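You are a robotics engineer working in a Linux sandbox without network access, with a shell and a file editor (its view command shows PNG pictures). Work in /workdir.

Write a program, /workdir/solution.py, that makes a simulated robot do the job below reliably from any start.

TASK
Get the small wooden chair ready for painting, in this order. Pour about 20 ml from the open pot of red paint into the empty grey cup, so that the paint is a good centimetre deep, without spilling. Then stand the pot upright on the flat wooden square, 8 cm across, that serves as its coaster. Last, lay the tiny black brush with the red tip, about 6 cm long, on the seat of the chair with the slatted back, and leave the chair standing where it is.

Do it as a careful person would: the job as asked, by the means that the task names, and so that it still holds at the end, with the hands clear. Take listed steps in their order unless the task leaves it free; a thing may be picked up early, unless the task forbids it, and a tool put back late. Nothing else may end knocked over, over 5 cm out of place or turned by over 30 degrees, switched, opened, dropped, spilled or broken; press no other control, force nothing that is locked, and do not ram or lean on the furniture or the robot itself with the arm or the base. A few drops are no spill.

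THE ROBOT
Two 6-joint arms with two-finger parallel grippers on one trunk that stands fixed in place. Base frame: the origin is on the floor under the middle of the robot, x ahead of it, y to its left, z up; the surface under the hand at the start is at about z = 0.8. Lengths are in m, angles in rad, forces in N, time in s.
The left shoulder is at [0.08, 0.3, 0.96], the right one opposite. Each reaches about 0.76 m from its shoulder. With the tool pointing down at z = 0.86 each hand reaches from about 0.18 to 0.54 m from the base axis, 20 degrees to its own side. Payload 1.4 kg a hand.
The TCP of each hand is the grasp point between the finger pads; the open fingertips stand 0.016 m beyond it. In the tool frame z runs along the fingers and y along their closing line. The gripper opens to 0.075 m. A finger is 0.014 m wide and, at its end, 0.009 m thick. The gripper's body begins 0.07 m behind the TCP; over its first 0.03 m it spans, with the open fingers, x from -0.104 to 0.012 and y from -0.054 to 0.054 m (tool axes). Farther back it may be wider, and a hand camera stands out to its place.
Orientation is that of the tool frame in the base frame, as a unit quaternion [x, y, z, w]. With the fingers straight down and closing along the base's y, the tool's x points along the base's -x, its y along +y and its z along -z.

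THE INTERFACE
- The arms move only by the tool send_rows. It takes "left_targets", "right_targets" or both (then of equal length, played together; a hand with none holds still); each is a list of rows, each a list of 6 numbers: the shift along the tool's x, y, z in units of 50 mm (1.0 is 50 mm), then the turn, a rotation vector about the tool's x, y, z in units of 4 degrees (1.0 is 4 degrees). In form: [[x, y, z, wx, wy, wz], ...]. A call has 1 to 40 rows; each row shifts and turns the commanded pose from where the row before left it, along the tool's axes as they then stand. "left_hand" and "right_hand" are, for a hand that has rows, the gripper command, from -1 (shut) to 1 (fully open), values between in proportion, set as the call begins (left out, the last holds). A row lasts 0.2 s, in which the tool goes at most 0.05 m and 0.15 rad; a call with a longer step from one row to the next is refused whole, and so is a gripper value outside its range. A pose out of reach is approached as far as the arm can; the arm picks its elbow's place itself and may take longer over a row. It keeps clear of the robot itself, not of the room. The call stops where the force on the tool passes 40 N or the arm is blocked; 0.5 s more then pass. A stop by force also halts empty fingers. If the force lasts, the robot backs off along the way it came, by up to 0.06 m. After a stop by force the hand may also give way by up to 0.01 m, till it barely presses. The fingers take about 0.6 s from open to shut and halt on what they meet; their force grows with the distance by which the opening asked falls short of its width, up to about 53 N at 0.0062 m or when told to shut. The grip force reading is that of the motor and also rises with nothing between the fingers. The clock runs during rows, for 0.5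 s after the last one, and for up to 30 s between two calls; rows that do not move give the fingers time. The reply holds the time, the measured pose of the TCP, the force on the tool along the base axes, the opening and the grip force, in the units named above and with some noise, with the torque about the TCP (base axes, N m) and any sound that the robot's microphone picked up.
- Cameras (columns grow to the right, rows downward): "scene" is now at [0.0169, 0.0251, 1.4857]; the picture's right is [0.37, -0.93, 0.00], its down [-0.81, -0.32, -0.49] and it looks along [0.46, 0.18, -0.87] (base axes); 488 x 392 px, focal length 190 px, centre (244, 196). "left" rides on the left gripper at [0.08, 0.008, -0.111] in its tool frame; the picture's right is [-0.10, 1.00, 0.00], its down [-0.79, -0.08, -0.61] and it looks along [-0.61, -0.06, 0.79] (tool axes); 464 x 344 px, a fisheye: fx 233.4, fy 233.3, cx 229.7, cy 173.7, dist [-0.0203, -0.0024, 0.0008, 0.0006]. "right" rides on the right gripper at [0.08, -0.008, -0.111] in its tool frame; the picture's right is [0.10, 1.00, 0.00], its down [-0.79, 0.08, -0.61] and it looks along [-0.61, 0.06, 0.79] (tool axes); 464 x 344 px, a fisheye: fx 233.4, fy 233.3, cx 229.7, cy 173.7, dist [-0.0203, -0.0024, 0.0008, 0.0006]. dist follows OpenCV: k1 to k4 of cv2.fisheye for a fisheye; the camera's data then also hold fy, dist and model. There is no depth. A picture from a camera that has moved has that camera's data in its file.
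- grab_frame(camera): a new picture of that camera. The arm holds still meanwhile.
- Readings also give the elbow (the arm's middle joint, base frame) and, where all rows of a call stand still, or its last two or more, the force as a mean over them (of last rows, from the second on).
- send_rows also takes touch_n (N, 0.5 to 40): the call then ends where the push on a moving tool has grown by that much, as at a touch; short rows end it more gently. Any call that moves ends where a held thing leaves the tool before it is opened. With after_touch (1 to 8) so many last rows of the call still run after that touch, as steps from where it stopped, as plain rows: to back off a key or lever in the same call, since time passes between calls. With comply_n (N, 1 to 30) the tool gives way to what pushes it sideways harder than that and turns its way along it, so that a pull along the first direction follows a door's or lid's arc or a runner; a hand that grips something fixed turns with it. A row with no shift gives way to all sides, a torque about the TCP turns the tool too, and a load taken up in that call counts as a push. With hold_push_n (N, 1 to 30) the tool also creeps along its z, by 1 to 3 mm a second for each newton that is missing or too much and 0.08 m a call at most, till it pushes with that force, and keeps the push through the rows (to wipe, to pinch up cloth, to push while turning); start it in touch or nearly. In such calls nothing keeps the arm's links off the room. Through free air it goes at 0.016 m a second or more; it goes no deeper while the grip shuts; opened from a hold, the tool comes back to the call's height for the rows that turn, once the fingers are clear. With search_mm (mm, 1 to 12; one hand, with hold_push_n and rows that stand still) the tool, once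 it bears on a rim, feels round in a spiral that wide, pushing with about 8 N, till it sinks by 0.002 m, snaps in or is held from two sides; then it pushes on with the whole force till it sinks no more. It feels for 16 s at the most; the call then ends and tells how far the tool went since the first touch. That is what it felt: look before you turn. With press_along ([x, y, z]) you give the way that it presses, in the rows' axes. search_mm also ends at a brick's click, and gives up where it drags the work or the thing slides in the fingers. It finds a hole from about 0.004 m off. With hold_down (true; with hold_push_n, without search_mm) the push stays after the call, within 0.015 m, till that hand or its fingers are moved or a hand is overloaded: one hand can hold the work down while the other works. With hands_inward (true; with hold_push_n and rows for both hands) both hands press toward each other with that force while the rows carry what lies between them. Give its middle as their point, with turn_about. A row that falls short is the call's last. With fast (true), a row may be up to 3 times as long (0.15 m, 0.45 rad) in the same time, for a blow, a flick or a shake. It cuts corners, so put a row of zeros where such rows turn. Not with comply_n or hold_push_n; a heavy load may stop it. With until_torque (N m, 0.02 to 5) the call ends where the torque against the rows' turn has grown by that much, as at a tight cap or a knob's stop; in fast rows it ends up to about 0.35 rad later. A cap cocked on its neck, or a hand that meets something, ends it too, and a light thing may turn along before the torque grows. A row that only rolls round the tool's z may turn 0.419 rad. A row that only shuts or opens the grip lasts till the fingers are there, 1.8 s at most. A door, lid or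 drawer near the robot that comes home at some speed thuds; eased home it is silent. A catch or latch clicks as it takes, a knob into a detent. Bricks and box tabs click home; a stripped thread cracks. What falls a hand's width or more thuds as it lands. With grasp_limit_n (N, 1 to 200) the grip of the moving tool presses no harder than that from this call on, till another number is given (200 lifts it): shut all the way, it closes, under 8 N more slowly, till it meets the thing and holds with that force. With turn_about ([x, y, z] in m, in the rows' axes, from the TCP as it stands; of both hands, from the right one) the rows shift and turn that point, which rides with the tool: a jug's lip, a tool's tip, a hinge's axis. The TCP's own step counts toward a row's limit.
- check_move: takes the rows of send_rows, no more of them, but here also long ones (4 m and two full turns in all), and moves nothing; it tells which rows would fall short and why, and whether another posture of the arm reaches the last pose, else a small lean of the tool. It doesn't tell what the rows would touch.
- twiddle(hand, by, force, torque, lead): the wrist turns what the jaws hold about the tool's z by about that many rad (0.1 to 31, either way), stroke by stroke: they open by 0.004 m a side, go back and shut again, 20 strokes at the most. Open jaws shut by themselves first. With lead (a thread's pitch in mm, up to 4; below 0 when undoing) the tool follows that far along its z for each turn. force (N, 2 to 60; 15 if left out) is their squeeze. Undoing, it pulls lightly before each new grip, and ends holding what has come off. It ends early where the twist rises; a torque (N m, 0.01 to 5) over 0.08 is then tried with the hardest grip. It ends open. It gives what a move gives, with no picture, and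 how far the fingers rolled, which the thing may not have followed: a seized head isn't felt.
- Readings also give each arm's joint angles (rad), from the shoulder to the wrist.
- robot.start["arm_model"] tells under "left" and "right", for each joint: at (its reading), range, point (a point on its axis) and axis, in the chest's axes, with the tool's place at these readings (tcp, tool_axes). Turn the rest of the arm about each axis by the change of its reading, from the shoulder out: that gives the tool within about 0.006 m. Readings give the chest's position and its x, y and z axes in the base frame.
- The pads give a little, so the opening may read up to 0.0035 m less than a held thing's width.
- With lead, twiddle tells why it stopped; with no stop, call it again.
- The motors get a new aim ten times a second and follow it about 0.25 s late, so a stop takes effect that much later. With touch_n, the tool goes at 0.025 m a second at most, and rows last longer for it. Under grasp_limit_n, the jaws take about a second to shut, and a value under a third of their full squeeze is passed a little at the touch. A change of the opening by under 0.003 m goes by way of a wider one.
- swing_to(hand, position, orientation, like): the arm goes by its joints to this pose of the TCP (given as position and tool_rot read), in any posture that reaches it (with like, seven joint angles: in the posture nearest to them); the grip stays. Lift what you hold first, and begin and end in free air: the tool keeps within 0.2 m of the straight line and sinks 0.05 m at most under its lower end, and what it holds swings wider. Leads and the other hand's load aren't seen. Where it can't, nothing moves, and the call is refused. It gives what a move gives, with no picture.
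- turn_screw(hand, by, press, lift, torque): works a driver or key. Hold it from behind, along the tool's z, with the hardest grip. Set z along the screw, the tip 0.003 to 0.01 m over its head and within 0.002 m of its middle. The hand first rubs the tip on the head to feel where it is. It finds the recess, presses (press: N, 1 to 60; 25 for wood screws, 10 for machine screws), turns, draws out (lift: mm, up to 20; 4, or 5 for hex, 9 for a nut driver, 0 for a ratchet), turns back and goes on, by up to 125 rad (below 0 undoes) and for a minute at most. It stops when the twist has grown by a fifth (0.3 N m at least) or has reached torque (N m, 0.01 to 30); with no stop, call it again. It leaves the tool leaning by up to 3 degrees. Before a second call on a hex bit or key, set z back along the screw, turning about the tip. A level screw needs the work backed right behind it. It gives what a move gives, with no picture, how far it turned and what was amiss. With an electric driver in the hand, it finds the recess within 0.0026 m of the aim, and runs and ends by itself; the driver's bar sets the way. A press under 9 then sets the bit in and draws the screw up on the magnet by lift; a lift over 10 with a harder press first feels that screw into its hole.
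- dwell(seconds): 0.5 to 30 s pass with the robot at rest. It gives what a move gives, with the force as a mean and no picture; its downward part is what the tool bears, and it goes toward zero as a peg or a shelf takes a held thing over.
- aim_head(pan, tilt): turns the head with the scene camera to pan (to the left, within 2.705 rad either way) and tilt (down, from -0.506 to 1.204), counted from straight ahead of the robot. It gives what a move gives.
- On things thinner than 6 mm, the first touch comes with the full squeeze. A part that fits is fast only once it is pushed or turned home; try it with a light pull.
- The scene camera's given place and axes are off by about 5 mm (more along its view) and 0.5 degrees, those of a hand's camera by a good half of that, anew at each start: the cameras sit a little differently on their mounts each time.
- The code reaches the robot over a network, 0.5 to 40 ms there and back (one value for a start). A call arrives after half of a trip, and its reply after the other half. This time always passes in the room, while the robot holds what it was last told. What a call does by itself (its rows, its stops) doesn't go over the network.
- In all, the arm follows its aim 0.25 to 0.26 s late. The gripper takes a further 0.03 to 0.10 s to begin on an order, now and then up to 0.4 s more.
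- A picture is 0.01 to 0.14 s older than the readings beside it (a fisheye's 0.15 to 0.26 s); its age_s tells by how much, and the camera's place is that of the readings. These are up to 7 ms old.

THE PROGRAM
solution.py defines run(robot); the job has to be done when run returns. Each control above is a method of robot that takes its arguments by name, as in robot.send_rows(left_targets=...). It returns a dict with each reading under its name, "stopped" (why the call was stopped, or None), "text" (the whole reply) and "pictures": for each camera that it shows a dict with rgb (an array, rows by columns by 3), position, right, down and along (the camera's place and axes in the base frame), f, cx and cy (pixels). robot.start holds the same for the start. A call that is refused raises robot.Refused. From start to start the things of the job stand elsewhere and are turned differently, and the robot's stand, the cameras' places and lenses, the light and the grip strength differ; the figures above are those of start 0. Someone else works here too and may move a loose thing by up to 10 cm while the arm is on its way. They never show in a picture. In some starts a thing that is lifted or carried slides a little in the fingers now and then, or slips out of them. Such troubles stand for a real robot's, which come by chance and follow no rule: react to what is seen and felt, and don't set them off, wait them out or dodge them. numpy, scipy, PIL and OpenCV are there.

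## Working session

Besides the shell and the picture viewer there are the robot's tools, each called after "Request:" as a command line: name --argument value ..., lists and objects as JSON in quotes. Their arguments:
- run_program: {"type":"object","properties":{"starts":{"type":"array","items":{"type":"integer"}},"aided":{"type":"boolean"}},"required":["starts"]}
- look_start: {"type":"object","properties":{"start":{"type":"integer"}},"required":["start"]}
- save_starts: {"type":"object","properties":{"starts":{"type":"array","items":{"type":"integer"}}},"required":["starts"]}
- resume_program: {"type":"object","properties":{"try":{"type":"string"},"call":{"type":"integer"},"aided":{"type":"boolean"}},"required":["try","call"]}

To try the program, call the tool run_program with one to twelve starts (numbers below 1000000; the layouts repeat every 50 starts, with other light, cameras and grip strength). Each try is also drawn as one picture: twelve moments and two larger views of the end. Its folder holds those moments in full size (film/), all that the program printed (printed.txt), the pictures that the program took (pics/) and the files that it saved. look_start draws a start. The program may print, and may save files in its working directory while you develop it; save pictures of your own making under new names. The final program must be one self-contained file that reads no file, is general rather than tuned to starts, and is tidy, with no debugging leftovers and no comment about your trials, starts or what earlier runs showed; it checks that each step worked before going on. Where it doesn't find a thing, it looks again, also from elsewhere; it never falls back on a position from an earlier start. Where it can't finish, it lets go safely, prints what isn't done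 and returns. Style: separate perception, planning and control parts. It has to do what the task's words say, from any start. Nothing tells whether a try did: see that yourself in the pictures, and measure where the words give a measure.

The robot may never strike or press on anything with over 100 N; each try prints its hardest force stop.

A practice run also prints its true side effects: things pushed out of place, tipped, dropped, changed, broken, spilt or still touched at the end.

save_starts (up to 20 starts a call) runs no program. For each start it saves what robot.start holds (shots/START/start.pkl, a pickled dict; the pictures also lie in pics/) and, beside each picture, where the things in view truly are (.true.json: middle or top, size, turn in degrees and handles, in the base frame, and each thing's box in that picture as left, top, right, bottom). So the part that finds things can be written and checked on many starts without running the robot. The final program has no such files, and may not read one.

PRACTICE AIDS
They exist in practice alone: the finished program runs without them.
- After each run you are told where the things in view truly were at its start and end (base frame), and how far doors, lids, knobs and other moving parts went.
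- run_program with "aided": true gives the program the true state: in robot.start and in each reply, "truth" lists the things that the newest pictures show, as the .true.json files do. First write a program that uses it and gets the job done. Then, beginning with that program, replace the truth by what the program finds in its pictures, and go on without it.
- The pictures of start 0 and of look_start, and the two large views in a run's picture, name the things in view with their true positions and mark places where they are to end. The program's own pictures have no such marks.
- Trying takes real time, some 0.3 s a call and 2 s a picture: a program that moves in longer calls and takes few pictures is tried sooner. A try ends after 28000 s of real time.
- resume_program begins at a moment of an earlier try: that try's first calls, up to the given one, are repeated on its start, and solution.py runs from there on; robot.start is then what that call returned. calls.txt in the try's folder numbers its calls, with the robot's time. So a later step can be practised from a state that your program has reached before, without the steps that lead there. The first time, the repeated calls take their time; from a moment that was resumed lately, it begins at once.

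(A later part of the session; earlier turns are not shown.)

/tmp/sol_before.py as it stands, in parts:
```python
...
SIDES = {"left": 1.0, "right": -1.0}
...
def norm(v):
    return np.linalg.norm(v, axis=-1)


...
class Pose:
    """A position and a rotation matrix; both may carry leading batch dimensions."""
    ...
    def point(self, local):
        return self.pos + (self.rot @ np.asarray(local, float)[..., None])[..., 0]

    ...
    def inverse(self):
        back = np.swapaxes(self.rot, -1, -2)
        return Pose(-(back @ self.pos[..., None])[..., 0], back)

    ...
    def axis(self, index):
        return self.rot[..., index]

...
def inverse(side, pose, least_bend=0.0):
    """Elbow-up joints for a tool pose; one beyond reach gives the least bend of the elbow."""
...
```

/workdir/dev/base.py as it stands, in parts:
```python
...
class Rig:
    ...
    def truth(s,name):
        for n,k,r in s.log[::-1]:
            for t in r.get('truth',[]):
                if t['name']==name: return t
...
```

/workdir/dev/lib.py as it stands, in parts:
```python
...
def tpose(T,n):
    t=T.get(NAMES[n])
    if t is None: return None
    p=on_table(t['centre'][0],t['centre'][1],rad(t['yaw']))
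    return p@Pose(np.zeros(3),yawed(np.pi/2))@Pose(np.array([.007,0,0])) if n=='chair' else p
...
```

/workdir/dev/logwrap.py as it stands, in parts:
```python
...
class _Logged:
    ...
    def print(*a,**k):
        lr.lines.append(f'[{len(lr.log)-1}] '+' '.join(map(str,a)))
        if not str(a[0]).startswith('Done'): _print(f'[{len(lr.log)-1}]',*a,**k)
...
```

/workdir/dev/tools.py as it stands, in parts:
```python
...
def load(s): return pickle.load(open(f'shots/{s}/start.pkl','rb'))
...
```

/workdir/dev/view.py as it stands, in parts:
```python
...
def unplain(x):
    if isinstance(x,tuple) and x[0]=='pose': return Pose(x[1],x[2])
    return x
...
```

```bash
cd /workdir && sed -n '/\[148\]/,$p' runs/023_start51/notes.txt | cut -c1-200; python - <<'E'
from dev.view import *
R=Run('023_start51')
last=None
for i,(n,k,r) in enumerate(R.L):
    for t in r.get('truth',[]):
        if t['name']==NAMES['chair']:
            v=(tuple(np.round(t['centre'],3)),round(t['yaw']))
            if v!=last: print(i,n,v)
            last=v
E
```

```text
[148] scene cup[466.,101.,-8.] coaster[633.,-109.,-44.] brush[610.,93.,14.] chair[571.,188.,125.] pot[638.,-109.,18.]
[148] on coaster 5.
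[148] Done: standing the pot on its coaster.
[149] scene cup[466.,101.,-8.] coaster[633.,-109.,-44.] brush[610.,93.,14.] chair[571.,188.,125.] pot[638.,-109.,18.]
[149] fetch brush left pitch 41 lean 7 stop None
[150] plan 0.2
[150] travel 45. 45.4 51.7
[152] sight brush 0.83 vis 1.00 d[16.5,-11.2,4.2] r[0.3,-0.8,3.] w24.1
[152] sight cup 0.75 vis 0.58 d[-11.4,3.3,-1.] r[-1.5,0.8,-0.] w24.1
[152] sight chair 0.35 vis 0.76 d[-6.7,2.3,0.6] r[0.6,-1.2,0.4] w24.1
[152] plan 0.
[152] Trying again: the left arm cannot reach the brush like this.
[154] travel 45. 45.7 94.5
[156] scene cup[466.,101.,-8.] coaster[633.,-109.,-44.] brush[610.,93.,14.] chair[565.,191.,125.] pot[638.,-109.,18.]
[156] fetch brush left pitch 40 lean 0 stop None
[157] plan 0.1
[157] travel 45. 46.1 62.5
[159] sight brush 0.89 vis 1.00 d[15.5,-12.3,3.9] r[0.3,-0.9,2.7] w24.1
[159] sight cup 0.73 vis 0.51 d[-8.2,4.4,-3.4] r[-0.5,0.1,-0.] w24.1
[159] sight chair 0.47 vis 0.75 d[0.2,-1.3,2.1] r[-0.4,-0.8,-1.8] w24.1
[159] plan 0.0816
[159] travel 45. -0.2 -0.2
[161] sight brush 0.83 vis 1.00 d[-0.1,5.,0.9] r[0.4,-1.3,0.1] w24.1
[163] sight brush 0.72 vis 1.00 d[2.8,2.,-0.3] r[0.2,-0.7,-0.6] w24.1
[173] plan 0.6
[173] travel 45. 4.3 72.
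[175] sight chair 0.50 vis 0.91 d[-1.6,-1.7,9.6] r[0.,-1.8,-23.7] w3.4
[175] sight cup NONE w3.4
[175] plan 0.6
[175] travel 45. 10.1 10.1
[177] sight chair 0.50 vis 0.60 d[-0.4,-0.6,-1.7] r[-0.6,-0.9,-0.7] w3.4
[179] sight chair 0.49 vis 0.54 d[-1.5,0.1,0.] r[-0.6,-0.4,0.] w3.4
[189] touch [2.6,-0.,-1.6]
[190] eased [2.5,-0.6,-0.3]
[193] sight brush 0.95 vis 1.00 d[-0.7,4.4,-1.2] r[-0.1,-0.3,0.6] w17.3
[195] travel 45. 67.3 67.3
[196] on seat [16.1,-2.7,67.4]
[196] Done: laying the brush on the chair.
cpu 66
0 start ((np.float64(0.579), np.float64(0.17), np.float64(0.885)), 34)
162 send_rows ((np.float64(0.579), np.float64(0.17), np.float64(0.885)), 33)
164 send_rows ((np.float64(0.578), np.float64(0.171), np.float64(0.885)), 33)
165 send_rows ((np.float64(0.577), np.float64(0.171), np.float64(0.885)), 31)
168 send_rows ((np.float64(0.576), np.float64(0.171), np.float64(0.885)), 30)
172 send_rows ((np.float64(0.576), np.float64(0.172), np.float64(0.885)), 30)
173 send_rows ((np.float64(0.573), np.float64(0.172), np.float64(0.885)), 26)
174 send_rows ((np.float64(0.558), np.float64(0.178), np.float64(0.885)), 9)
```

```bash
cd /workdir && sed -n '/\[151\]/,/\[223\]/p' runs/023_start64/notes.txt | cut -c1-200; python - <<'E'
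from dev.view import *
R=Run('023_start64')
last={}
for i,(n,k,r) in enumerate(R.L):
    for t in r.get('truth',[]):
        if t['name'] in (NAMES['coaster'],) or (t['name']==NAMES['pot'] and 175<i<225):
            v=(tuple(np.round(t['centre'],3).tolist()),round(t['yaw']))
            if v!=last.get(t['name']): print(i,n,t['name'],v)
            last[t['name']]=v
E
```

```text
[151] scene cup[643.,94.,-9.] coaster[694.,-278.,-39.] brush[520.,139.,106.] chair[630.,227.,100.] pot[439.,191.,-12.]
[151] fetch pot right pitch 44 lean 0 stop None
[152] plan 0.9
[152] travel 45. 70.6 70.7
[154] sight pot 0.54 vis 1.00 d[4.9,3.6,4.8] r[-0.9,-0.7,0.] w75.1
[154] plan 0.9
[154] travel 45. 22.9 22.9
[156] sight pot 0.55 vis 1.00 d[0.9,-1.9,1.] r[-0.3,-0.,-0.] w75.1
[158] sight pot 0.45 vis 1.00 d[-0.8,0.4,0.4] r[0.1,-0.1,0.] w75.1
[163] hold pot 0.50 vis 0.87 d[0.5,-2.,-0.2] r[-0.1,0.2,-0.] w44.8
[163] plan 0.9
[163] travel 45. 30.1 60.5
[165] hold pot 0.55 vis 0.87 d[-0.4,-0.4,0.4] r[-0.1,-0.5,0.] w44.8
[165] sight coaster 0.80 vis 0.91 d[-6.8,-6.5,1.2] r[-2.3,-0.2,-0.4] w44.8
[165] plan 0.9
[165] travel 45. 23.7 23.7
[167] hold pot 0.59 vis 0.87 d[-0.1,0.4,0.] r[0.1,0.1,-0.] w44.8
[167] sight coaster 0.70 vis 0.80 d[-6.7,5.8,1.7] r[-2.2,-0.7,-1.1] w44.8
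[169] hold pot 0.59 vis 0.87 d[0.1,-0.,0.] r[0.,0.,-0.] w44.8
[169] sight coaster 0.58 vis 0.77 d[-1.5,1.9,1.2] r[-0.1,-0.3,-0.5] w44.8
[178] touch [2.8,-0.3,-1.2]
[179] eased [2.4,0.,1.2]
[182] sight pot 0.62 vis 1.00 d[5.8,-11.3,0.4] r[1.6,1.1,-0.1] w74.5
[184] travel 45. 97.4 97.4
[185] on coaster [13.5,-2.4,7.1]
[186] scene cup[643.,94.,-9.] coaster[687.,-263.,-39.] brush[520.,139.,106.] chair[630.,227.,100.] pot[696.,-287.,6.]
[186] on coaster 25.2
[187] scene cup[643.,94.,-9.] coaster[687.,-263.,-39.] brush[520.,139.,106.] chair[630.,227.,100.] pot[696.,-287.,6.]
[187] fetch pot right pitch 50 lean 0 stop None
[188] plan 0.9
[188] travel 45. 71.7 71.7
[190] sight pot 0.59 vis 1.00 d[-7.4,-0.9,0.8] r[-2.1,0.4,0.] w74.5
[190] plan 0.9
[190] travel 45. 23.3 23.3
[192] sight pot 0.58 vis 1.00 d[-0.1,0.9,-0.4] r[-0.3,0.1,-0.] w74.5
[194] sight pot 0.55 vis 1.00 d[-1.6,1.1,0.9] r[0.,-0.2,0.] w74.5
[201] hold pot 0.48 vis 0.88 d[0.7,-1.9,0.4] r[-0.2,1.6,-0.1] w44.6
[201] plan 0.9
[201] travel 45. 26.8 73.9
[203] hold pot 0.43 vis 0.88 d[0.1,0.2,-0.4] r[-0.,0.4,-0.] w44.6
[203] sight coaster 0.82 vis 1.00 d[-5.6,-6.2,2.5] r[-2.4,-0.4,-2.3] w44.6
[203] plan 0.9
[203] travel 45. 18.9 18.9
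[205] hold pot 0.44 vis 0.88 d[0.1,-0.4,0.1] r[-0.1,-0.1,0.] w44.6
[205] sight coaster 0.72 vis 0.81 d[2.4,2.6,-2.1] r[-0.1,-0.5,-0.7] w44.6
[207] hold pot 0.43 vis 0.88 d[0.,0.4,0.1] r[0.1,-0.3,0.] w44.6
[207] sight coaster 0.58 vis 0.77 d[-1.,0.8,0.6] r[0.1,-0.,0.2] w44.6
[214] touch [3.1,-0.1,1.]
[215] eased [2.8,0.1,1.8]
[218] sight pot 0.58 vis 1.00 d[-0.1,0.5,0.9] r[0.,1.,-0.] w74.7
[220] travel 45. 102.8 102.8
[221] on coaster [2.1,2.5,10.9]
[222] scene cup[643.,94.,-9.] coaster[687.,-263.,-39.] brush[520.,139.,106.] chair[630.,227.,100.] pot[694.,-263.,6.]
[222] on coaster 6.9
[222] Done: standing the pot on its coaster.
[223] scene cup[643.,94.,-9.] coaster[687.,-263.,-39.] brush[520.,139.,106.] chair[630.,227.,100.] pot[694.,-263.,6.]
0 start seat blank ((0.686, -0.279, 0.804), 140)
176 send_rows pot of red paint ((0.678, -0.274, 0.834), -175)
176 send_rows seat blank ((0.686, -0.279, 0.804), 139)
177 send_rows pot of red paint ((0.679, -0.274, 0.834), -175)
178 send_rows pot of red paint ((0.68, -0.274, 0.834), -175)
178 send_rows seat blank ((0.687, -0.279, 0.804), 139)
179 send_rows pot of red paint ((0.679, -0.274, 0.835), -175)
180 send_rows pot of red paint ((0.686, -0.286, 0.832), -177)
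180 send_rows seat blank ((0.681, -0.266, 0.804), 138)
198 send_rows pot of red paint ((0.686, -0.287, 0.833), -177)
199 send_rows pot of red paint ((0.685, -0.287, 0.841), -177)
200 send_rows pot of red paint ((0.653, -0.287, 0.868), -177)
202 send_rows pot of red paint ((0.605, -0.27, 0.911), -171)
204 send_rows pot of red paint ((0.645, -0.269, 0.861), -173)
206 send_rows pot of red paint ((0.666, -0.266, 0.843), -174)
208 send_rows pot of red paint ((0.68, -0.264, 0.837), -174)
209 send_rows pot of red paint ((0.684, -0.263, 0.841), -174)
210 send_rows pot of red paint ((0.678, -0.264, 0.837), -174)
211 send_rows pot of red paint ((0.68, -0.263, 0.834), -174)
212 send_rows pot of red paint ((0.681, -0.263, 0.833), -174)
213 send_rows pot of red paint ((0.683, -0.264, 0.833), -174)
214 send_rows pot of red paint ((0.684, -0.263, 0.833), -174)
216 send_rows pot of red paint ((0.684, -0.263, 0.832), -174)
```

```bash
cd /workdir && python - <<'E'
from dev.view import *
R=Run('023_start64')
for i in range(170,183):
    n,k,r=R.L[i]
    if 'right_position' not in r: print(i,n); continue
    P=Pose(np.array(r['right_position']),Rotation.from_quat(r['right_tool_rot']).as_matrix())
    print(i,n,np.round(P.pos,4),'tilt',round(np.degrees(np.pi-P.tilt),1),'y',P.axis(1),r['right_contact_force'],r['right_gripper_width'],r['right_grasp_force'], [l for l in r['text'].split('\n') if 'sound' in l.lower() or 'heard' in l.lower()])
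for j,k,a in R.N:
    if j in (169,) and k=='hold':
        g=a[3][4]; h=unplain(g[3]); arm=unplain(a[3][2]); p=arm@h; print(h.pos, np.degrees(p.tilt), p.axis(2))
print([t for t in R.L[179][2]['truth'] if 'red paint' in t['name']])
E
python -m dev.full 023_start64:169,182,-182 023_start51:159,161,163,175,-163
```

```text
170 send_rows [ 0.676 -0.273  0.854] tilt 44.3 y [-0.071  0.994 -0.081] [-7.3, -1.3, -0.4] 0.0448 29.5 []
171 send_rows [ 0.677 -0.272  0.855] tilt 45.0 y [-0.069  0.994 -0.085] [2.2, -0.7, -2.8] 0.0448 28.6 []
172 send_rows [ 0.676 -0.272  0.859] tilt 44.9 y [-0.069  0.994 -0.085] [-0.6, -0.6, -2.7] 0.0448 28.9 []
173 send_rows [ 0.678 -0.274  0.857] tilt 45.3 y [-0.067  0.994 -0.082] [-13.3, -0.3, -0.5] 0.0448 29.6 []
174 send_rows [ 0.677 -0.271  0.853] tilt 45.1 y [-0.072  0.994 -0.082] [-1.4, -0.6, 0.8] 0.0448 29.1 []
175 send_rows [ 0.676 -0.272  0.851] tilt 44.8 y [-0.07   0.994 -0.081] [-3.0, -0.2, 0.3] 0.0448 28.5 []
176 send_rows [ 0.678 -0.273  0.85 ] tilt 45.1 y [-0.068  0.994 -0.082] [2.0, -0.6, 1.5] 0.0448 29.0 []
177 send_rows [ 0.679 -0.272  0.849] tilt 45.5 y [-0.07   0.994 -0.081] [1.5, -0.2, 1.5] 0.0448 29.0 []
178 send_rows [ 0.68  -0.273  0.849] tilt 45.8 y [-0.068  0.994 -0.081] [-2.5, 0.3, 1.9] 0.0448 28.7 []
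179 send_rows [ 0.679 -0.272  0.852] tilt 45.5 y [-0.07   0.994 -0.081] [4.9, 0.2, 0.4] 0.0448 29.2 []
180 send_rows [ 0.679 -0.272  0.851] tilt 45.5 y [-0.07   0.994 -0.081] [-1.9, -1.0, -1.3] 0.0745 0.0 []
181 send_rows [ 0.65  -0.272  0.888] tilt 46.4 y [-0.072  0.994 -0.081] [6.0, 0.9, 0.1] 0.0745 0.1 []
182 grab_frame
[ 0.025 -0.002  0.028] 4.345778247933277 [-0.02   0.073  0.997]
[{'name': 'pot of red paint', 'centre': [0.679, -0.274, 0.835], 'size': [0.048, 0.048, 0.047], 'yaw': -175.0, 'tilt': 3, 'foot_top_z': [0.81, 0.86]}, {'name': 'lid of the red paint', 'centre': [0.75, 0.15, 0.806], 'size': [0.052, 0.051, 0.012], 'yaw': -180.0, 'tilt': 0, 'foot_top_z': [0.8, 0.811]}]
```

View /workdir/pics/a.png

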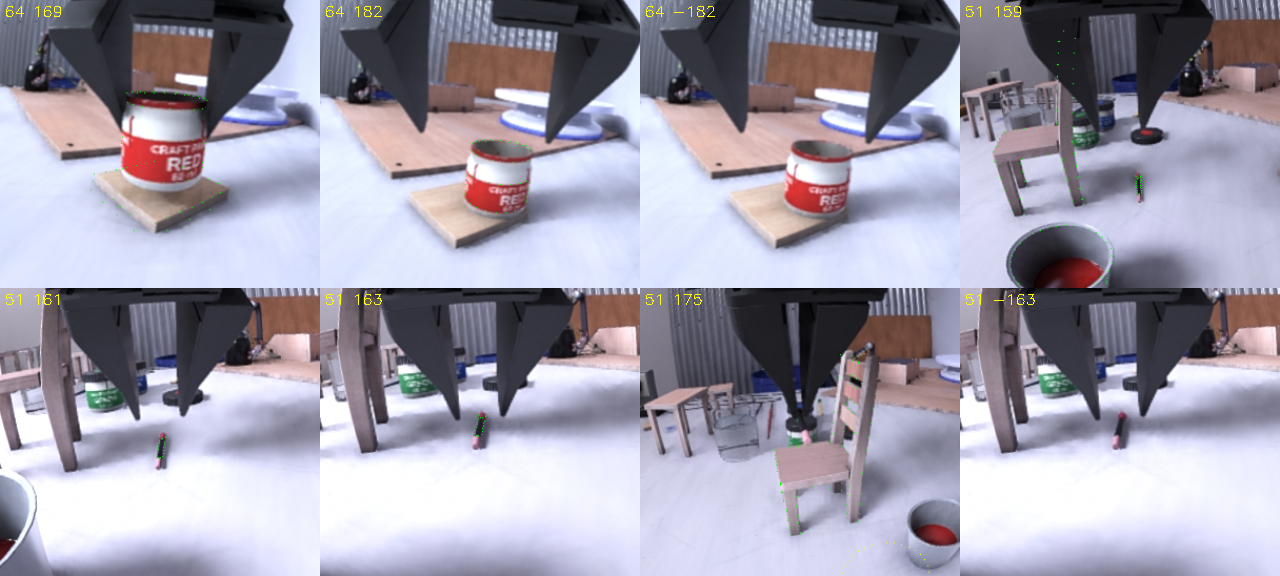

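```bash
cd /workdir && cat > dev/r1.py <<'E'
from dev.view import *
def tr(r,n):
    for t in r.get('truth',[]):
        if t['name']==NAMES[n]: return t
for d in sorted(glob.glob('runs/0[12]*')):
    name=d[5:]
    if name<sys.argv[1]: continue
    try: L=pickle.load(open(f'{d}/log.pkl','rb'))
    except Exception as e: continue
    for i,(n,k,r) in enumerate(L):
        if n!='send_rows': continue
        for s in SIDES:
            if k.get(s+'_hand',-1)>0.9 and 0.04<L[i-1][2].get(s+'_gripper_width',0)<0.05:
                a,b=tr(L[i-1][2],'pot'),tr(r,'pot'); c,e=tr(L[i-1][2],'coaster'),tr(r,'coaster')
                if not(a and b): continue
                P=Pose(np.array(r[s+'_position']),Rotation.from_quat(r[s+'_tool_rot']).as_matrix())
                dp=(np.array(b['centre'])-a['centre'])*1000
                dc=(np.array(e['centre'])-c['centre'])[:2]*1000 if c and e else None
                print(name,i,s[0],'p%.0f'%np.degrees(np.pi-P.tilt),'tilt',a['tilt'],'foot',a['foot_top_z'][0],'coaster' if b['centre'][2]>.828 else 'table  ',dp.round(),dc if dc is None else dc.round(), 'F',L[i-1][2][s+'_contact_force'])
E
python -m dev.r1 019
```

```text
019_start0 41 l p30 tilt 4 foot 0.799 table   [ 1.  1. -2.] [0. 0.] F [4.4, -1.5, -2.8]
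019_start0 115 l p2 tilt 4 foot 0.8 table   [ 2.  1. -2.] [0. 0.] F [0.8, -0.6, -0.2]
019_start0 149 r p39 tilt 1 foot 0.809 coaster [ 1.  0. -1.] [0. 0.] F [1.7, 0.1, -1.0]
019_start14 47 r p31 tilt 2 foot 0.8 table   [ 0. -1. -1.] [0. 0.] F [2.9, 1.4, -0.4]
019_start14 116 l p20 tilt 4 foot 0.799 table   [-2.  3. -2.] [0. 0.] F [2.1, -2.3, -1.2]
019_start14 152 r p45 tilt 3 foot 0.809 coaster [ 1. -1. -2.] [0. 0.] F [-5.6, -0.3, -1.3]
019_start2 79 r p4 tilt 5 foot 0.8 table   [ 0.  0. -3.] [0. 0.] F [-1.2, 0.3, -0.5]
019_start2 108 r p45 tilt 2 foot 0.816 coaster [ 2.  2. -8.] [0. 0.] F [-1.4, 0.0, -2.1]
020_start1 75 r p4 tilt 2 foot 0.801 table   [ 1. -1. -2.] [0. 0.] F [-2.9, -1.6, -1.0]
020_start1 106 r p37 tilt 2 foot 0.809 coaster [ 1.  0. -1.] [0. 0.] F [-5.6, -1.8, -0.7]
020_start3 51 l p36 tilt 4 foot 0.799 table   [ 0.  1. -2.] [0. 0.] F [-1.5, 0.7, -1.7]
020_start3 124 r p5 tilt 1 foot 0.8 table   [ 0.  0. -1.] [0. 0.] F [-2.2, -0.5, -0.7]
020_start3 156 r p31 tilt 2 foot 0.809 coaster [ 0. -1. -1.] [0. 0.] F [-3.7, -1.0, -0.8]
020_start4 91 r p6 tilt 5 foot 0.801 table   [ 0.  1. -4.] [0. 0.] F [-3.0, -1.2, -0.2]
020_start4 128 l p60 tilt 0 foot 0.809 coaster [ 0.  0. -1.] [0. 0.] F [-1.5, 1.1, 0.5]
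020_start5 76 r p5 tilt 0 foot 0.8 table   [ 1.  0. -1.] None F [-0.2, 0.8, -0.2]
020_start5 111 r p45 tilt 2 foot 0.813 coaster [ 0.  0. -5.] [0. 0.] F [-3.4, -0.7, -0.7]
020_start6 113 l p5 tilt 2 foot 0.802 table   [ 2. -1. -4.] [0. 0.] F [-0.9, 0.3, 0.6]
020_start6 146 r p47 tilt 2 foot 0.809 coaster [ 0.  1. -1.] [0. 0.] F [-7.9, -2.5, -0.8]
020_start7 39 r p45 tilt 2 foot 0.8 table   [ 0.  0. -1.] [0. 0.] F [1.1, 0.4, -2.9]
020_start7 111 l p10 tilt 2 foot 0.801 table   [ 0. -3. -2.] [0. 0.] F [-3.7, 1.8, -1.5]
020_start7 143 r p35 tilt 1 foot 0.809 coaster [ 1.  0. -1.] [0. 0.] F [-3.8, -0.9, -1.0]
021_start11 80 r p6 tilt 1 foot 0.81 coaster [-1. -1. -2.] [0. 0.] F [-0.4, -0.1, 0.0]
021_start12 36 r p46 tilt 0 foot 0.8 table   [ 0.  0. -1.] [0. 0.] F [0.5, -0.3, -3.2]
021_start12 111 r p4 tilt 1 foot 0.809 coaster [-1. -1. -1.] [0. 0.] F [-1.8, 0.1, -0.8]
021_start16 75 r p4 tilt 2 foot 0.81 coaster [ 6.  4. -3.] [-1. -1.] F [-1.6, 0.6, -1.5]
021_start17 40 r p37 tilt 1 foot 0.8 table   [ 0.  0. -1.] [0. 0.] F [-0.3, 0.6, -0.4]
021_start17 115 l p20 tilt 1 foot 0.802 table   [ 0.  1. -3.] [0. 0.] F [-5.1, 3.1, -1.2]
021_start17 145 r p36 tilt 5 foot 0.808 coaster [-1. -2. -2.] [0. 0.] F [-1.5, -0.7, -0.7]
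021_start4 93 r p4 tilt 4 foot 0.799 table   [ 0.  0. -2.] [0. 0.] F [2.1, 1.7, -1.0]
021_start4 129 l p58 tilt 7 foot 0.819 coaster [  4.  -2. -13.] [0. 0.] F [0.9, -0.6, -2.1]
021_start8 75 r p5 tilt 3 foot 0.8 table   [ 0.  0. -2.] [0. 0.] F [-3.3, -2.4, -1.3]
021_start8 109 r p56 tilt 4 foot 0.808 coaster [ 7. -1. -2.] [0. 0.] F [-4.0, -1.6, -0.6]
022_start13 74 r p14 tilt 11 foot 0.818 coaster [  7.   1. -15.] [0. 0.] F [0.5, -0.3, -1.2]
022_start15 78 r p12 tilt 0 foot 0.8 table   [ 0.  0. -1.] [0. 0.] F [-3.8, -1.6, -1.8]
022_start15 111 l p66 tilt 7 foot 0.808 coaster [ 9.  0. -3.] [-1.  0.] F [4.9, -1.7, -0.2]
022_start18 39 r p37 tilt 3 foot 0.799 table   [ 0.  0. -2.] [0. 0.] F [0.1, 0.7, -2.2]
022_start18 108 l p5 tilt 2 foot 0.801 table   [-1.  0. -2.] [0. 0.] F [-3.4, 2.0, -1.2]
022_start18 139 r p43 tilt 2 foot 0.809 coaster [ 0.  0. -1.] [0. 0.] F [4.8, 1.1, -0.7]
022_start19 91 r p12 tilt 1 foot 0.809 coaster [ 0.  0. -1.] [0. 0.] F [2.4, 0.0, -1.3]
022_start9 81 r p5 tilt 2 foot 0.8 table   [ 0.  0. -2.] [0. 0.] F [-3.8, -2.0, -0.5]
022_start9 112 r p44 tilt 2 foot 0.809 coaster [-1. -1. -2.] [0. 0.] F [10.5, 5.0, -0.6]
023_start50 41 l p29 tilt 4 foot 0.799 table   [ 1.  1. -2.] [0. 0.] F [-1.6, 0.6, -2.1]
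023_start50 113 l p4 tilt 4 foot 0.8 table   [ 1.  1. -2.] [0. 0.] F [-2.1, 1.2, -1.2]
023_start50 147 r p39 tilt 2 foot 0.809 coaster [ 0.  0. -1.] [0. 0.] F [0.2, 0.3, -1.2]
023_start51 39 r p31 tilt 2 foot 0.8 table   [ 0.  0. -1.] [0. 0.] F [4.1, 0.2, -0.6]
023_start51 111 r p5 tilt 2 foot 0.801 table   [ 2.  0. -3.] [0. 0.] F [2.1, 2.1, -0.2]
023_start51 142 r p46 tilt 2 foot 0.81 coaster [ 4.  1. -2.] [-2.  0.] F [3.3, 1.4, -0.9]
023_start52 79 r p4 tilt 5 foot 0.802 table   [ 1.  1. -4.] [0. 0.] F [-4.8, 0.1, -2.0]
023_start52 110 r p47 tilt 2 foot 0.809 coaster [ 0.  0. -1.] [0. 0.] F [-0.5, 0.5, -2.2]
023_start54 80 r p5 tilt 2 foot 0.801 table   [ 1.  0. -2.] [0. 0.] F [-2.2, -2.0, -1.4]
023_start54 108 r p56 tilt 11 foot 0.819 coaster [  4.   1. -16.] [0. 0.] F [-4.7, -2.3, -1.0]
023_start55 78 r p5 tilt 2 foot 0.8 table   [ 0.  1. -2.] [0. 0.] F [-3.5, -1.3, -1.9]
023_start55 109 r p45 tilt 1 foot 0.813 coaster [ 2.  7. -5.] [0. 0.] F [8.3, 2.6, -0.4]
023_start60 74 r p16 tilt 2 foot 0.809 coaster [ 1.  0. -2.] [0. 0.] F [-8.1, 0.4, -0.2]
023_start64 39 r p25 tilt 1 foot 0.8 table   [ 0.  0. -1.] [0. 0.] F [-1.9, -1.7, -1.9]
023_start64 74 l p4 tilt 4 foot 0.802 table   [-3.  1. -5.] [0. 0.] F [1.4, -0.8, -0.1]
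023_start64 145 l p15 tilt 5 foot 0.8 table   [-2.  0. -3.] [0. 0.] F [-2.4, 0.9, -1.0]
023_start64 180 r p46 tilt 3 foot 0.81 coaster [  7. -12.  -3.] [-6. 13.] F [4.9, 0.2, 0.4]
023_start64 216 r p53 tilt 2 foot 0.809 coaster [ 0.  0. -1.] [0. 0.] F [-3.1, 0.8, -0.4]
023_start67 76 r p26 tilt 2 foot 0.811 coaster [ 1. -1. -3.] [0. 0.] F [0.3, -0.6, -0.4]
```

```bash
cd /workdir && cat > dev/r2.py <<'E'
from dev.view import *
def tr(r,n):
    for t in r.get('truth',[]):
        if t['name']==NAMES[n]: return t
for spec in sys.argv[1:]:
    name,rng,s=spec.split(':'); a,b=map(int,rng.split('-')); s={'l':'left','r':'right'}[s]
    R=Run(name); print('==',name)
    for i in range(a,b+1):
        n,k,r=R.L[i]
        if s+'_position' not in r: print(i,n); continue
        P=Pose(np.array(r[s+'_position']),Rotation.from_quat(r[s+'_tool_rot']).as_matrix()); t=tr(r,'pot') or {}
        mv=[x for j,kk,x in R.N if j==i and kk=='moved']
        print(i,np.round(P.pos*1000,1),'p',round(np.degrees(np.pi-P.tilt),1),'q',np.round(inverse(s,P),3),r[s+'_contact_force'],'pot',t.get('centre'),t.get('tilt'),t.get('foot_top_z',[0])[0],'err',mv and np.round(mv[0][1],1))
E
python -m dev.r2 022_start13:64-74:r 023_start54:98-108:r; grep -E '^\[(6[2-9]|7[0-4])\]' runs/022_start13/notes.txt | cut -c1-120;  grep -E '^\[(9[4-9]|10[0-8])\]' runs/023_start54/notes.txt | cut -c1-120
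```

```text
== 022_start13
64 grab_frame
65 [ 547.1 -224.9  868.8] p 10.8 q [ 0.149  0.982  0.564  1.171  0.038 -0.099] [-2.1, -0.4, 0.0] pot [0.543, -0.221, 0.867] 7 0.839 err [-0.5  1.3 -1.1]
66 grab_frame
67 [ 561.5 -223.5  852.3] p 12.1 q [ 0.149  1.043  0.514  1.135  0.033 -0.097] [-4.3, -0.1, 0.0] pot [0.556, -0.22, 0.85] 8 0.823 err [ 0.3 -0.7 -0.9]
68 grab_frame
69 [ 570.  -219.4  842.5] p 12.8 q [ 0.154  1.09   0.463  1.127  0.031 -0.087] [-2.7, -1.5, 1.1] pot [0.564, -0.218, 0.841] 9 0.813 err [1.2 0.9 0.5]
70 [ 570.5 -220.4  843.5] p 13.4 q [ 0.153  1.073  0.492  1.105  0.026 -0.086] [4.3, 0.1, -1.4] pot [0.565, -0.218, 0.842] 10 0.814 err [ 1.7 -0.1  1.5]
71 [ 571.1 -218.5  842.6] p 13.2 q [ 0.155  1.088  0.467  1.119  0.033 -0.089] [8.6, 1.9, 0.6] pot [0.565, -0.217, 0.841] 9 0.812 err [2.3 1.8 0.6]
72 [ 571.3 -221.8  846.5] p 13.8 q [ 0.151  1.063  0.501  1.099  0.027 -0.086] [8.4, 1.2, -0.8] pot [0.566, -0.218, 0.845] 10 0.817 err [ 2.5 -1.5  6.4]
73 [ 572.7 -220.9  848.1] p 14.2 q [ 0.152  1.063  0.494  1.099  0.026 -0.087] [0.5, -0.3, -1.2] pot [0.567, -0.218, 0.847] 11 0.818 err [1.4 0.9 0.6]
74 [ 572.6 -221.   848.1] p 14.2 q [ 0.152  1.062  0.496  1.098  0.026 -0.085] [0.2, 0.6, -1.1] pot [0.574, -0.217, 0.832] 0 0.809 err []
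== 023_start54
98 grab_frame
99 [611.  -53.  924.8] p 55.3 q [ 0.421  0.689  1.147  0.1   -0.     0.005] [-3.0, -2.5, 1.5] pot [0.605, -0.053, 0.911] 11 0.883 err [-1.6  0.2 -2.2]
100 grab_frame
101 [652.4 -36.1 872.8] p 54.7 q [ 0.411  0.95   0.886  0.112  0.039 -0.026] [-7.5, -2.5, -0.2] pot [0.646, -0.033, 0.859] 10 0.83 err [-1.   1.9 -2. ]
102 grab_frame
103 [666.1 -31.9 862.6] p 54.8 q [ 0.419  1.032  0.773  0.141 -0.004 -0.017] [-7.2, -3.8, 0.4] pot [0.66, -0.032, 0.849] 10 0.82 err [-0.7  0.6 -1.4]
104 grab_frame
105 [679.8 -23.  858.5] p 54.8 q [ 0.425  1.131  0.598  0.216 -0.015 -0.021] [-7.8, -4.8, 0.1] pot [0.674, -0.023, 0.844] 11 0.815 err [-1.   0.2 -0. ]
106 [684.4 -22.5 860.8] p 55.8 q [ 0.424  1.141  0.581  0.205 -0.021 -0.016] [-0.9, -0.4, 1.2] pot [0.679, -0.022, 0.846] 11 0.817 err [3.6 0.7 4.8]
107 [684.7 -22.2 863. ] p 55.8 q [ 0.424  1.141  0.572  0.214 -0.021 -0.016] [-4.7, -2.3, -1.0] pot [0.679, -0.022, 0.848] 11 0.819 err [0.3 0.3 1.2]
108 [684.4 -22.8 863.8] p 55.5 q [ 0.424  1.142  0.563  0.228 -0.02  -0.015] [-6.2, -2.0, -0.1] pot [0.683, -0.021, 0.832] 0 0.809 err []
[62] scene cup[576.,-1.,-25.] coaster[568.,-215.,7.] brush[426.,169.,173.] chair[496.,310.,173.]
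[62] fetch pot right pitch 11 lean -0 stop None
[62] plan 0.6
[62] travel 45. 47.7 99.7
[64] hold pot 0.54 vis 0.90 d[0.3,-0.2,0.3] r[-0.1,-0.2,-0.] w45.3
[64] sight coaster 0.88 vis 1.00 d[-14.4,-11.4,-13.4] r[-0.2,4.6,-3.8] w45.3
[64] plan 0.6
[64] travel 45. 34.9 34.9
[66] hold pot 0.54 vis 0.90 d[0.3,0.,-0.3] r[-0.,0.1,0.] w45.3
[66] sight coaster 0.87 vis 0.65 d[9.8,1.8,7.6] r[-0.1,0.2,0.1] w45.3
[68] hold pot 0.53 vis 0.90 d[0.,0.3,-0.1] r[-0.,0.1,0.] w45.3
[68] sight coaster 0.86 vis 0.68 d[3.5,1.5,1.2] r[-0.2,0.1,-0.1] w45.3
[72] touch [2.5,-1.5,11.5]
[73] eased [3.9,-0.6,13.1]
[98] hold pot 0.63 vis 0.89 d[-0.9,-0.1,-1.1] r[-0.6,0.4,0.] w44.7
[98] plan 0.4
[98] travel 45. 28.7 78.4
[100] hold pot 0.70 vis 0.88 d[-0.6,-0.4,0.1] r[0.1,0.1,0.] w44.7
[100] sight coaster 0.79 vis 1.00 d[-3.,-2.6,-1.8] r[-0.2,0.8,2.] w44.7
[100] plan 0.4
[100] travel 45. 17.6 17.6
[102] hold pot 0.63 vis 0.89 d[0.5,-0.,0.] r[0.1,-0.3,-0.] w44.7
[102] sight coaster 0.73 vis 0.83 d[-3.5,-5.2,3.6] r[-1.1,-0.8,-1.7] w44.7
[104] hold pot 0.68 vis 0.88 d[-0.2,0.1,-0.] r[-0.,0.1,0.] w44.7
[104] sight coaster 0.67 vis 0.78 d[-1.4,2.8,-1.] r[-0.1,0.2,-0.1] w44.7
[106] touch [3.6,0.7,9.3]
[107] eased [3.9,1.,11.5]
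```

```bash
cd /workdir && python -m dev.r2 019_start2:102-107:r 020_start5:104-110:r 021_start4:122-128:l 023_start55:101-108:r 023_start52:72-78:r 023_start64:67-73:l | cut -c1-175
```

```text
== 019_start2
102 [650.4 -79.1 845.4] p 45.0 q [ 0.372  1.021  0.757  0.34  -0.054  0.006] [-7.8, -2.4, 0.0] pot [0.645, -0.073, 0.841] 1 0.817 err [-1.6 -1.1 -1.5]
103 grab_frame
104 [667.6 -72.7 842.1] p 44.9 q [ 0.365  1.137  0.543  0.437 -0.028  0.001] [-6.9, -1.6, 0.4] pot [0.661, -0.067, 0.837] 1 0.813 err [ 0.3 -0.5 -1.1]
105 [667.8 -70.3 842.9] p 45.2 q [ 0.369  1.139  0.54   0.435 -0.029 -0.   ] [4.8, 1.7, 0.3] pot [0.662, -0.066, 0.838] 2 0.813 err [0.5 1.9 3.3]
106 [669.1 -72.5 843.1] p 45.4 q [ 0.366  1.136  0.546  0.427 -0.034  0.001] [2.7, 0.4, 0.0] pot [0.663, -0.066, 0.838] 2 0.813 err [ 1.8 -0.3  6. ]
107 [669.7 -72.6 845.6] p 45.2 q [ 0.365  1.144  0.519  0.451 -0.031  0.001] [-1.4, 0.0, -2.1] pot [0.663, -0.067, 0.84] 2 0.816 err [ 0.6 -0.1  1.5]
== 020_start5
104 [ 673.8 -164.6  854.1] p 43.7 q [ 0.229  1.026  0.699  0.417 -0.063  0.062] [-0.2, 0.5, 0.0] pot [0.678, -0.161, 0.838] 1 0.814 err [ 1.5  0.2 -1.2]
105 [ 671.8 -164.5  853.6] p 43.2 q [ 0.229  1.023  0.7    0.426 -0.058  0.066] [7.2, 2.0, -1.8] pot [0.676, -0.162, 0.836] 1 0.812 err [-0.5  0.3 -1.7]
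106 [ 673.2 -165.3  854.6] p 43.8 q [ 0.229  1.018  0.711  0.409 -0.064  0.059] [6.0, 1.5, -1.9] pot [0.678, -0.162, 0.838] 1 0.814 err [ 0.9 -0.5  3.5]
107 [ 673.9 -165.2  851.4] p 44.1 q [ 0.229  1.019  0.725  0.389 -0.063  0.061] [2.9, 1.0, 1.6] pot [0.679, -0.162, 0.835] 1 0.811 err [ 1.6 -0.4  2.8]
108 [ 671.8 -163.6  848.7] p 43.7 q [ 0.232  1.021  0.729  0.392 -0.064  0.062] [-5.4, -1.1, 0.4] pot [0.677, -0.163, 0.833] 1 0.809 err [-0.5  1.2  2.6]
109 [ 677.6 -165.2  850.7] p 44.8 q [ 0.226  1.028  0.719  0.375 -0.058  0.061] [-0.3, 0.7, 2.2] pot [0.682, -0.162, 0.835] 2 0.81 err [ 5.3 -0.4  7.1]
110 [ 677.  -164.8  853.7] p 44.5 q [ 0.227  1.027  0.706  0.393 -0.06   0.062] [-3.4, -0.7, -0.7] pot [0.682, -0.162, 0.837] 2 0.813 err [-0.6  0.4  2. ]
== 021_start4
122 [665.4  -1.3 847.2] p 53.1 q [-0.434  1.165  0.556  0.259 -0.119  0.022] [-7.4, 2.7, -0.3] pot [0.667, -0.013, 0.84] 4 0.815 err [-0.7 -0.3 -2. ]
123 grab_frame
124 [681.1  -9.7 842.7] p 55.1 q [-0.433  1.276  0.376  0.295 -0.127  0.012] [-2.0, 0.0, 0.2] pot [0.681, -0.021, 0.836] 6 0.81 err [-0.3 -0.3 -3.6]
125 [684.   -9.6 853. ] p 56.7 q [-0.434  1.246  0.414  0.257 -0.118  0.018] [3.6, -1.7, -1.8] pot [0.685, -0.02, 0.846] 7 0.82 err [ 2.6 -0.2  6.7]
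126 [681.7  -9.6 846.5] p 55.5 q [-0.433  1.265  0.387  0.287 -0.126  0.022] [-5.3, 1.9, 0.2] pot [0.683, -0.02, 0.84] 6 0.814 err [ 0.3 -0.2  0.2]
127 [682.7 -11.  848.9] p 56.5 q [-0.436  1.25   0.419  0.251 -0.121  0.021] [7.2, -3.8, -1.6] pot [0.685, -0.021, 0.842] 7 0.815 err [ 1.3 -1.6  4.9]
128 [683.2 -10.8 852.6] p 56.7 q [-0.434  1.246  0.414  0.257 -0.124  0.021] [0.9, -0.6, -2.1] pot [0.685, -0.021, 0.845] 7 0.819 err [0.5 0.2 2.7]
== 023_start55
101 [ 667.6 -166.1  861.6] p 43.4 q [ 0.228  0.986  0.741  0.419 -0.062  0.074] [-7.8, -1.7, -0.2] pot [0.661, -0.164, 0.846] 1 0.822 err [-1.  -0.7 -0.9]
102 grab_frame
103 [ 682.6 -164.5  854.2] p 43.5 q [ 0.225  1.081  0.59   0.472 -0.061  0.074] [-8.9, -2.0, -0.7] pot [0.677, -0.162, 0.839] 1 0.815 err [-0.3 -0.4 -0.1]
104 [ 684.  -163.6  853. ] p 43.8 q [ 0.226  1.087  0.586  0.466 -0.062  0.074] [0.4, -0.5, 1.1] pot [0.678, -0.162, 0.837] 1 0.813 err [1.1 0.5 1.3]
105 [ 685.8 -163.9  852.5] p 44.4 q [ 0.225  1.085  0.599  0.445 -0.061  0.073] [4.4, 0.4, -1.1] pot [0.679, -0.161, 0.836] 1 0.812 err [2.9 0.2 3.3]
106 [ 684.5 -162.7  848.2] p 44.0 q [ 0.228  1.09   0.603  0.442 -0.063  0.073] [-5.8, -2.0, 0.6] pot [0.679, -0.162, 0.833] 1 0.809 err [1.6 1.4 1.5]
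107 [ 686.8 -163.7  848.8] p 44.8 q [ 0.225  1.087  0.613  0.422 -0.063  0.074] [-4.0, -1.1, 0.4] pot [0.681, -0.161, 0.833] 2 0.809 err [3.9 0.4 4.6]
108 [ 687.2 -163.8  853.2] p 44.7 q [ 0.225  1.088  0.592  0.444 -0.061  0.072] [8.3, 2.6, -0.4] pot [0.681, -0.161, 0.837] 1 0.813 err [ 0.4 -0.1  3.4]
== 023_start52
72 [ 501.1 -244.6  831.5] p 3.7 q [ 0.053  0.793  1.063  1.027 -0.062  1.31 ] [-1.5, -0.4, 0.7] pot [0.502, -0.24, 0.833] 5 0.807 err [ 0.8 -0.   0.9]
73 [ 501.6 -244.6  828.2] p 3.8 q [ 0.053  0.796  1.07   1.013 -0.062  1.31 ] [-0.3, 0.4, 1.0] pot [0.502, -0.24, 0.829] 5 0.804 err [ 1.3 -0.   0.1]
74 [ 500.4 -244.   824.4] p 3.7 q [ 0.054  0.805  1.07   1.012 -0.063  1.309] [-0.4, -0.2, 1.3] pot [0.501, -0.24, 0.825] 4 0.8 err [ 0.1  0.6 -1.2]
75 [ 501.  -244.8  824.4] p 3.6 q [ 0.052  0.806  1.069  1.011 -0.061  1.31 ] [1.7, -0.1, -0.6] pot [0.501, -0.24, 0.825] 4 0.8 err [ 0.7 -0.2  1.3]
76 [ 502.  -244.1  824.4] p 3.9 q [ 0.054  0.802  1.076  1.    -0.063  1.309] [5.4, 1.1, -0.2] pot [0.502, -0.24, 0.825] 5 0.8 err [1.7 0.5 3.8]
77 [ 502.  -244.7  824.3] p 3.6 q [ 0.051  0.803  1.074  1.002 -0.059  1.309] [-0.9, -0.3, 3.3] pot [0.502, -0.24, 0.825] 5 0.8 err [ 1.7 -0.1  6.2]
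78 [ 502.1 -244.7  826.5] p 3.6 q [ 0.051  0.804  1.065  1.014 -0.059  1.309] [-4.8, 0.1, -2.0] pot [0.502, -0.24, 0.827] 5 0.802 err [ 0.1 -0.   1.2]
== 023_start64
67 [443.5  96.1 847. ] p 4.0 q [-0.419  0.741  1.089  1.05   0.068 -1.257] [-1.9, 0.1, 0.6] pot [0.44, 0.105, 0.83] 5 0.804 err [-0.5  0.6 -1.9]
68 [445.6  94.5 845.4] p 4.2 q [-0.421  0.749  1.081  1.046  0.069 -1.258] [-3.3, 2.6, -1.0] pot [0.443, 0.104, 0.828] 5 0.802 err [ 1.6 -1.  -1. ]
69 [446.2  95.6 844.6] p 4.3 q [-0.418  0.747  1.088  1.039  0.069 -1.258] [3.6, -1.7, -1.6] pot [0.443, 0.104, 0.826] 5 0.8 err [2.2 0.1 0.7]
70 [445.6  94.5 843.1] p 4.3 q [-0.42   0.745  1.098  1.027  0.068 -1.254] [1.9, -0.8, 0.4] pot [0.443, 0.104, 0.825] 5 0.799 err [ 1.6 -1.   1.7]
71 [445.9  94.5 842.2] p 4.3 q [-0.419  0.746  1.101  1.022  0.067 -1.255] [-0.2, 0.0, 3.9] pot [0.443, 0.104, 0.825] 5 0.799 err [ 1.9 -1.   3.3]
72 [446.5  94.7 842. ] p 4.3 q [-0.418  0.748  1.098  1.022  0.067 -1.254] [0.3, 0.2, 4.1] pot [0.443, 0.104, 0.825] 5 0.799 err [ 2.5 -0.8  5.6]
73 [449.2  94.3 846.1] p 4.4 q [-0.416  0.745  1.086  1.028  0.064 -1.253] [1.4, -0.8, -0.1] pot [0.446, 0.103, 0.828] 4 0.802 err [ 2.7 -0.4  3.1]
```

```bash
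cd /workdir && cat > dev/r3.py <<'E'
from dev.view import *
for d in sorted(glob.glob('runs/0*')):
    name=d[5:]
    if name<sys.argv[1]: continue
    try: L=pickle.load(open(f'{d}/log.pkl','rb'))
    except Exception as e: continue
    last={}; out=[]
    for i,(n,k,r) in enumerate(L):
        for t in r.get('truth',[]):
            c=np.array(t['centre']); p=last.get(t['name'])
            if p is not None and norm((c-p[1])[:2])>0.008:
                near=min(norm(np.array(L[j][2][s+'_position'])-c) for j in range(p[0],i+1) for s in SIDES if s+'_position' in L[j][2]) if any('left_position' in L[j][2] for j in range(p[0],i+1)) else 1
                if t['name'] not in (NAMES['pot'],NAMES['brush']) or near>0.06: out.append(f"{t['name']} {p[0]}->{i} {np.round((c-p[1])*1000)} near {near:.2f}")
            last[t['name']]=(i,c)
    if out: print(name,out)
E
python -m dev.r3 0
```

```text
002_start0 ['seat blank 16->17 [ -7. -38.   0.] near 0.08']
004_start13 ['paint mixing cup 48->49 [-7. 19.  0.] near 0.08']
005_start13 ['paint mixing cup 68->69 [15. 10.  0.] near 0.18']
006_start1 ['small wooden chair 35->36 [-14.  12.   8.] near 0.11']
009_start16 ['lid of the red paint 117->118 [-20.   6.   0.] near 0.06']
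009_start19 ['lid of the red paint 81->82 [-34.   9.   2.] near 0.08', 'lid of the red paint 83->84 [ 23. -20.  -1.] near 0.06', 'lid of the red paint 85->86 [ 9. -6. -1.] near 0.06']
010_start13 ['paint mixing cup 25->26 [-3. 16.  0.] near 0.05']
011_start13 ['pot of red paint 24->25 [-61. -35. -34.] near 0.06', 'paint mixing cup 34->35 [-6. 13.  0.] near 0.05', 'paint mixing cup 63->64 [-16.  -6.   0.] near 0.05']
011_start14 ['plywood offcut 69->69 [-25.  55.   0.] near 1.00', 'plywood offcut 69->70 [ 25. -55.   0.] near 0.39', 'plywood offcut 70->70 [-25.  55.   0.] near 0.39', 'plywood offcut 70->71 [ 25. -55.   0.] near 0.39', 'plywood offcut 71->71 [-25.  55.   0.] near 1.00', 'small wooden chair 111->112 [18.  3.  5.] near 0.13', 'small wooden chair 113->114 [-16.   5.  -5.] near 0.15', 'small wooden chair 115->116 [-4.  7.  0.] near 0.17']
020_start3 ['pot of red paint 22->23 [-43. -11. -32.] near 0.09']
023_start51 ['small wooden chair 173->174 [-15.   6.   0.] near 0.11']
023_start64 ['seat blank 179->180 [-6. 13.  0.] near 0.05']
```

```bash
cd /workdir && grep -n "^SEAT\|^BRUSH\|^CHAIR\|^COASTER" src/*.py | cut -c1-170; cat > dev/r4.py <<'E'
from dev.view import *
def tr(r,n):
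    for t in r.get('truth',[]):
        if t['name']==NAMES[n]: return t
for d in sorted(glob.glob('runs/0[2-9]*')):
    name=d[5:]
    if name<sys.argv[1]: continue
    R=Run(name); L=R.L
    seat=[(j,a) for j,k,a in R.N if k=='on seat']
    if not seat: continue
    end=seat[-1][0]; t=[j for j,k,a in R.N if k=='touch' and j<end][-1]
    def rel(i):
        c,b=R.truth(i,'chair'),R.truth(i,'brush')
        C=tpose({c['name']:c},'chair'); p=C.inverse().point(np.array(b['centre']))*1000
        return f"({p[0]:.0f},{p[1]:.0f},{p[2]:.0f})",round((b['yaw']-np.degrees(C.yaw)+180)%360-180)
    s='left' if any('left_targets' in (L[t][1] or {}) for _ in [0]) else 'right'
    r=L[t][2]; P=Pose(np.array(r[s+'_position']),Rotation.from_quat(r[s+'_tool_rot']).as_matrix())
    c=R.truth(t,'chair'); C=tpose({c['name']:c},'chair')
    looks=[j for j,k,a in R.N if k=='sight' and a[0]=='chair' and j<t]
    print(name,'start',rel(looks[-1]+1)[0],'touch',rel(t)[0],'eased',rel(t+1)[0],'open',rel(t+2)[0],'end',*rel(end),'seen',np.round(seat[-1][1][0][:2]),'z',np.round(C.rot.T@P.axis(2),2),'y',np.round(C.rot.T@P.axis(1),2))
E
python -m dev.r4 02
```

```text
src/a_geometry.py:29:COASTER_HALF, COASTER_HEIGHT = (0.035, 0.034), 0.009
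src/a_geometry.py:30:BRUSH_HALF, BRUSH_RADIUS, BRUSH_HANDLE = 0.029, 0.0022, (-0.0194, 0.0136)
src/a_geometry.py:31:SEAT_HALF, SEAT_HEIGHT, CHAIR_HEIGHT, CHAIR_BACK = (0.0365, 0.0345), 0.070, 0.170, (-0.033, -0.047)
src/b1_outlines.py:281:COASTER = Thing("coaster", coaster_outline, rad(np.arange(0, 90, 10)), (0.35, 0.3), coaster_colours,
src/b1_outlines.py:283:BRUSH = Thing("brush", brush_outline, rad(np.arange(0, 360, 10)), (0.47, 0.65), brush_colours,
src/b1_outlines.py:286:CHAIR = Thing("chair", chair_outline, rad(np.arange(0, 360, 12)), (0.3, 0.34), chair_colours,
020_start1 start (18,17,76) touch (15,13,73) eased (14,13,73) open (14,13,73) end (14,13,73) -122 seen [3. 5.] z [-0.37 -0.59 -0.72] y [ 0.87 -0.5  -0.03]
020_start3 start (22,-14,82) touch (21,-12,73) eased (21,-12,74) open (21,-12,73) end (21,-12,73) -71 seen [18.  2.] z [-0.19  0.65 -0.74] y [-0.93 -0.35 -0.07]
020_start4 start (7,12,77) touch (9,13,74) eased (10,12,76) open (11,12,73) end (11,12,73) 108 seen [10. 10.] z [ 0.05 -0.63 -0.78] y [ 0.91  0.36 -0.22]
020_start5 start (14,2,77) touch (14,1,74) eased (14,1,74) open (10,-0,73) end (10,-0,73) 109 seen [12. -0.] z [-0.16  0.13 -0.98] y [-0.95 -0.29  0.11]
020_start6 start (11,-3,75) touch (11,-2,75) eased (11,-2,75) open (10,-1,73) end (10,-1,73) -117 seen [14. -4.] z [-0.12  0.03 -0.99] y [-0.85  0.52  0.12]
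020_start7 start (11,7,74) touch (12,5,74) eased (13,5,83) open (10,4,73) end (10,4,73) 116 seen [11.  5.] z [-0.03 -0.34 -0.94] y [ 0.91  0.37 -0.17]Traceback (most recent call last):
  File "<frozen runpy>", line 203, in _run_module_as_main
  File "<frozen runpy>", line 88, in _run_code
  File "/workdir/dev/r4.py", line 8, in <module>
    R=Run(name); L=R.L
  File "/workdir/dev/view.py", line 7, in __init__
    s.name=name; s.L=logpics(name); s.N=pickle.load(open(f'runs/{name}/notes.pkl','rb'))
                     ~~~~~~~^^^^^^
  File "/workdir/dev/tools.py", line 33, in logpics
    L=pickle.load(open(f'runs/{run}/log.pkl','rb')); return L
                  ~~~~^^^^^^^^^^^^^^^^^^^^^^^^^^^^
FileNotFoundError: [Errno 2] No such file or directory: 'runs/021_start10/log.pkl'
```

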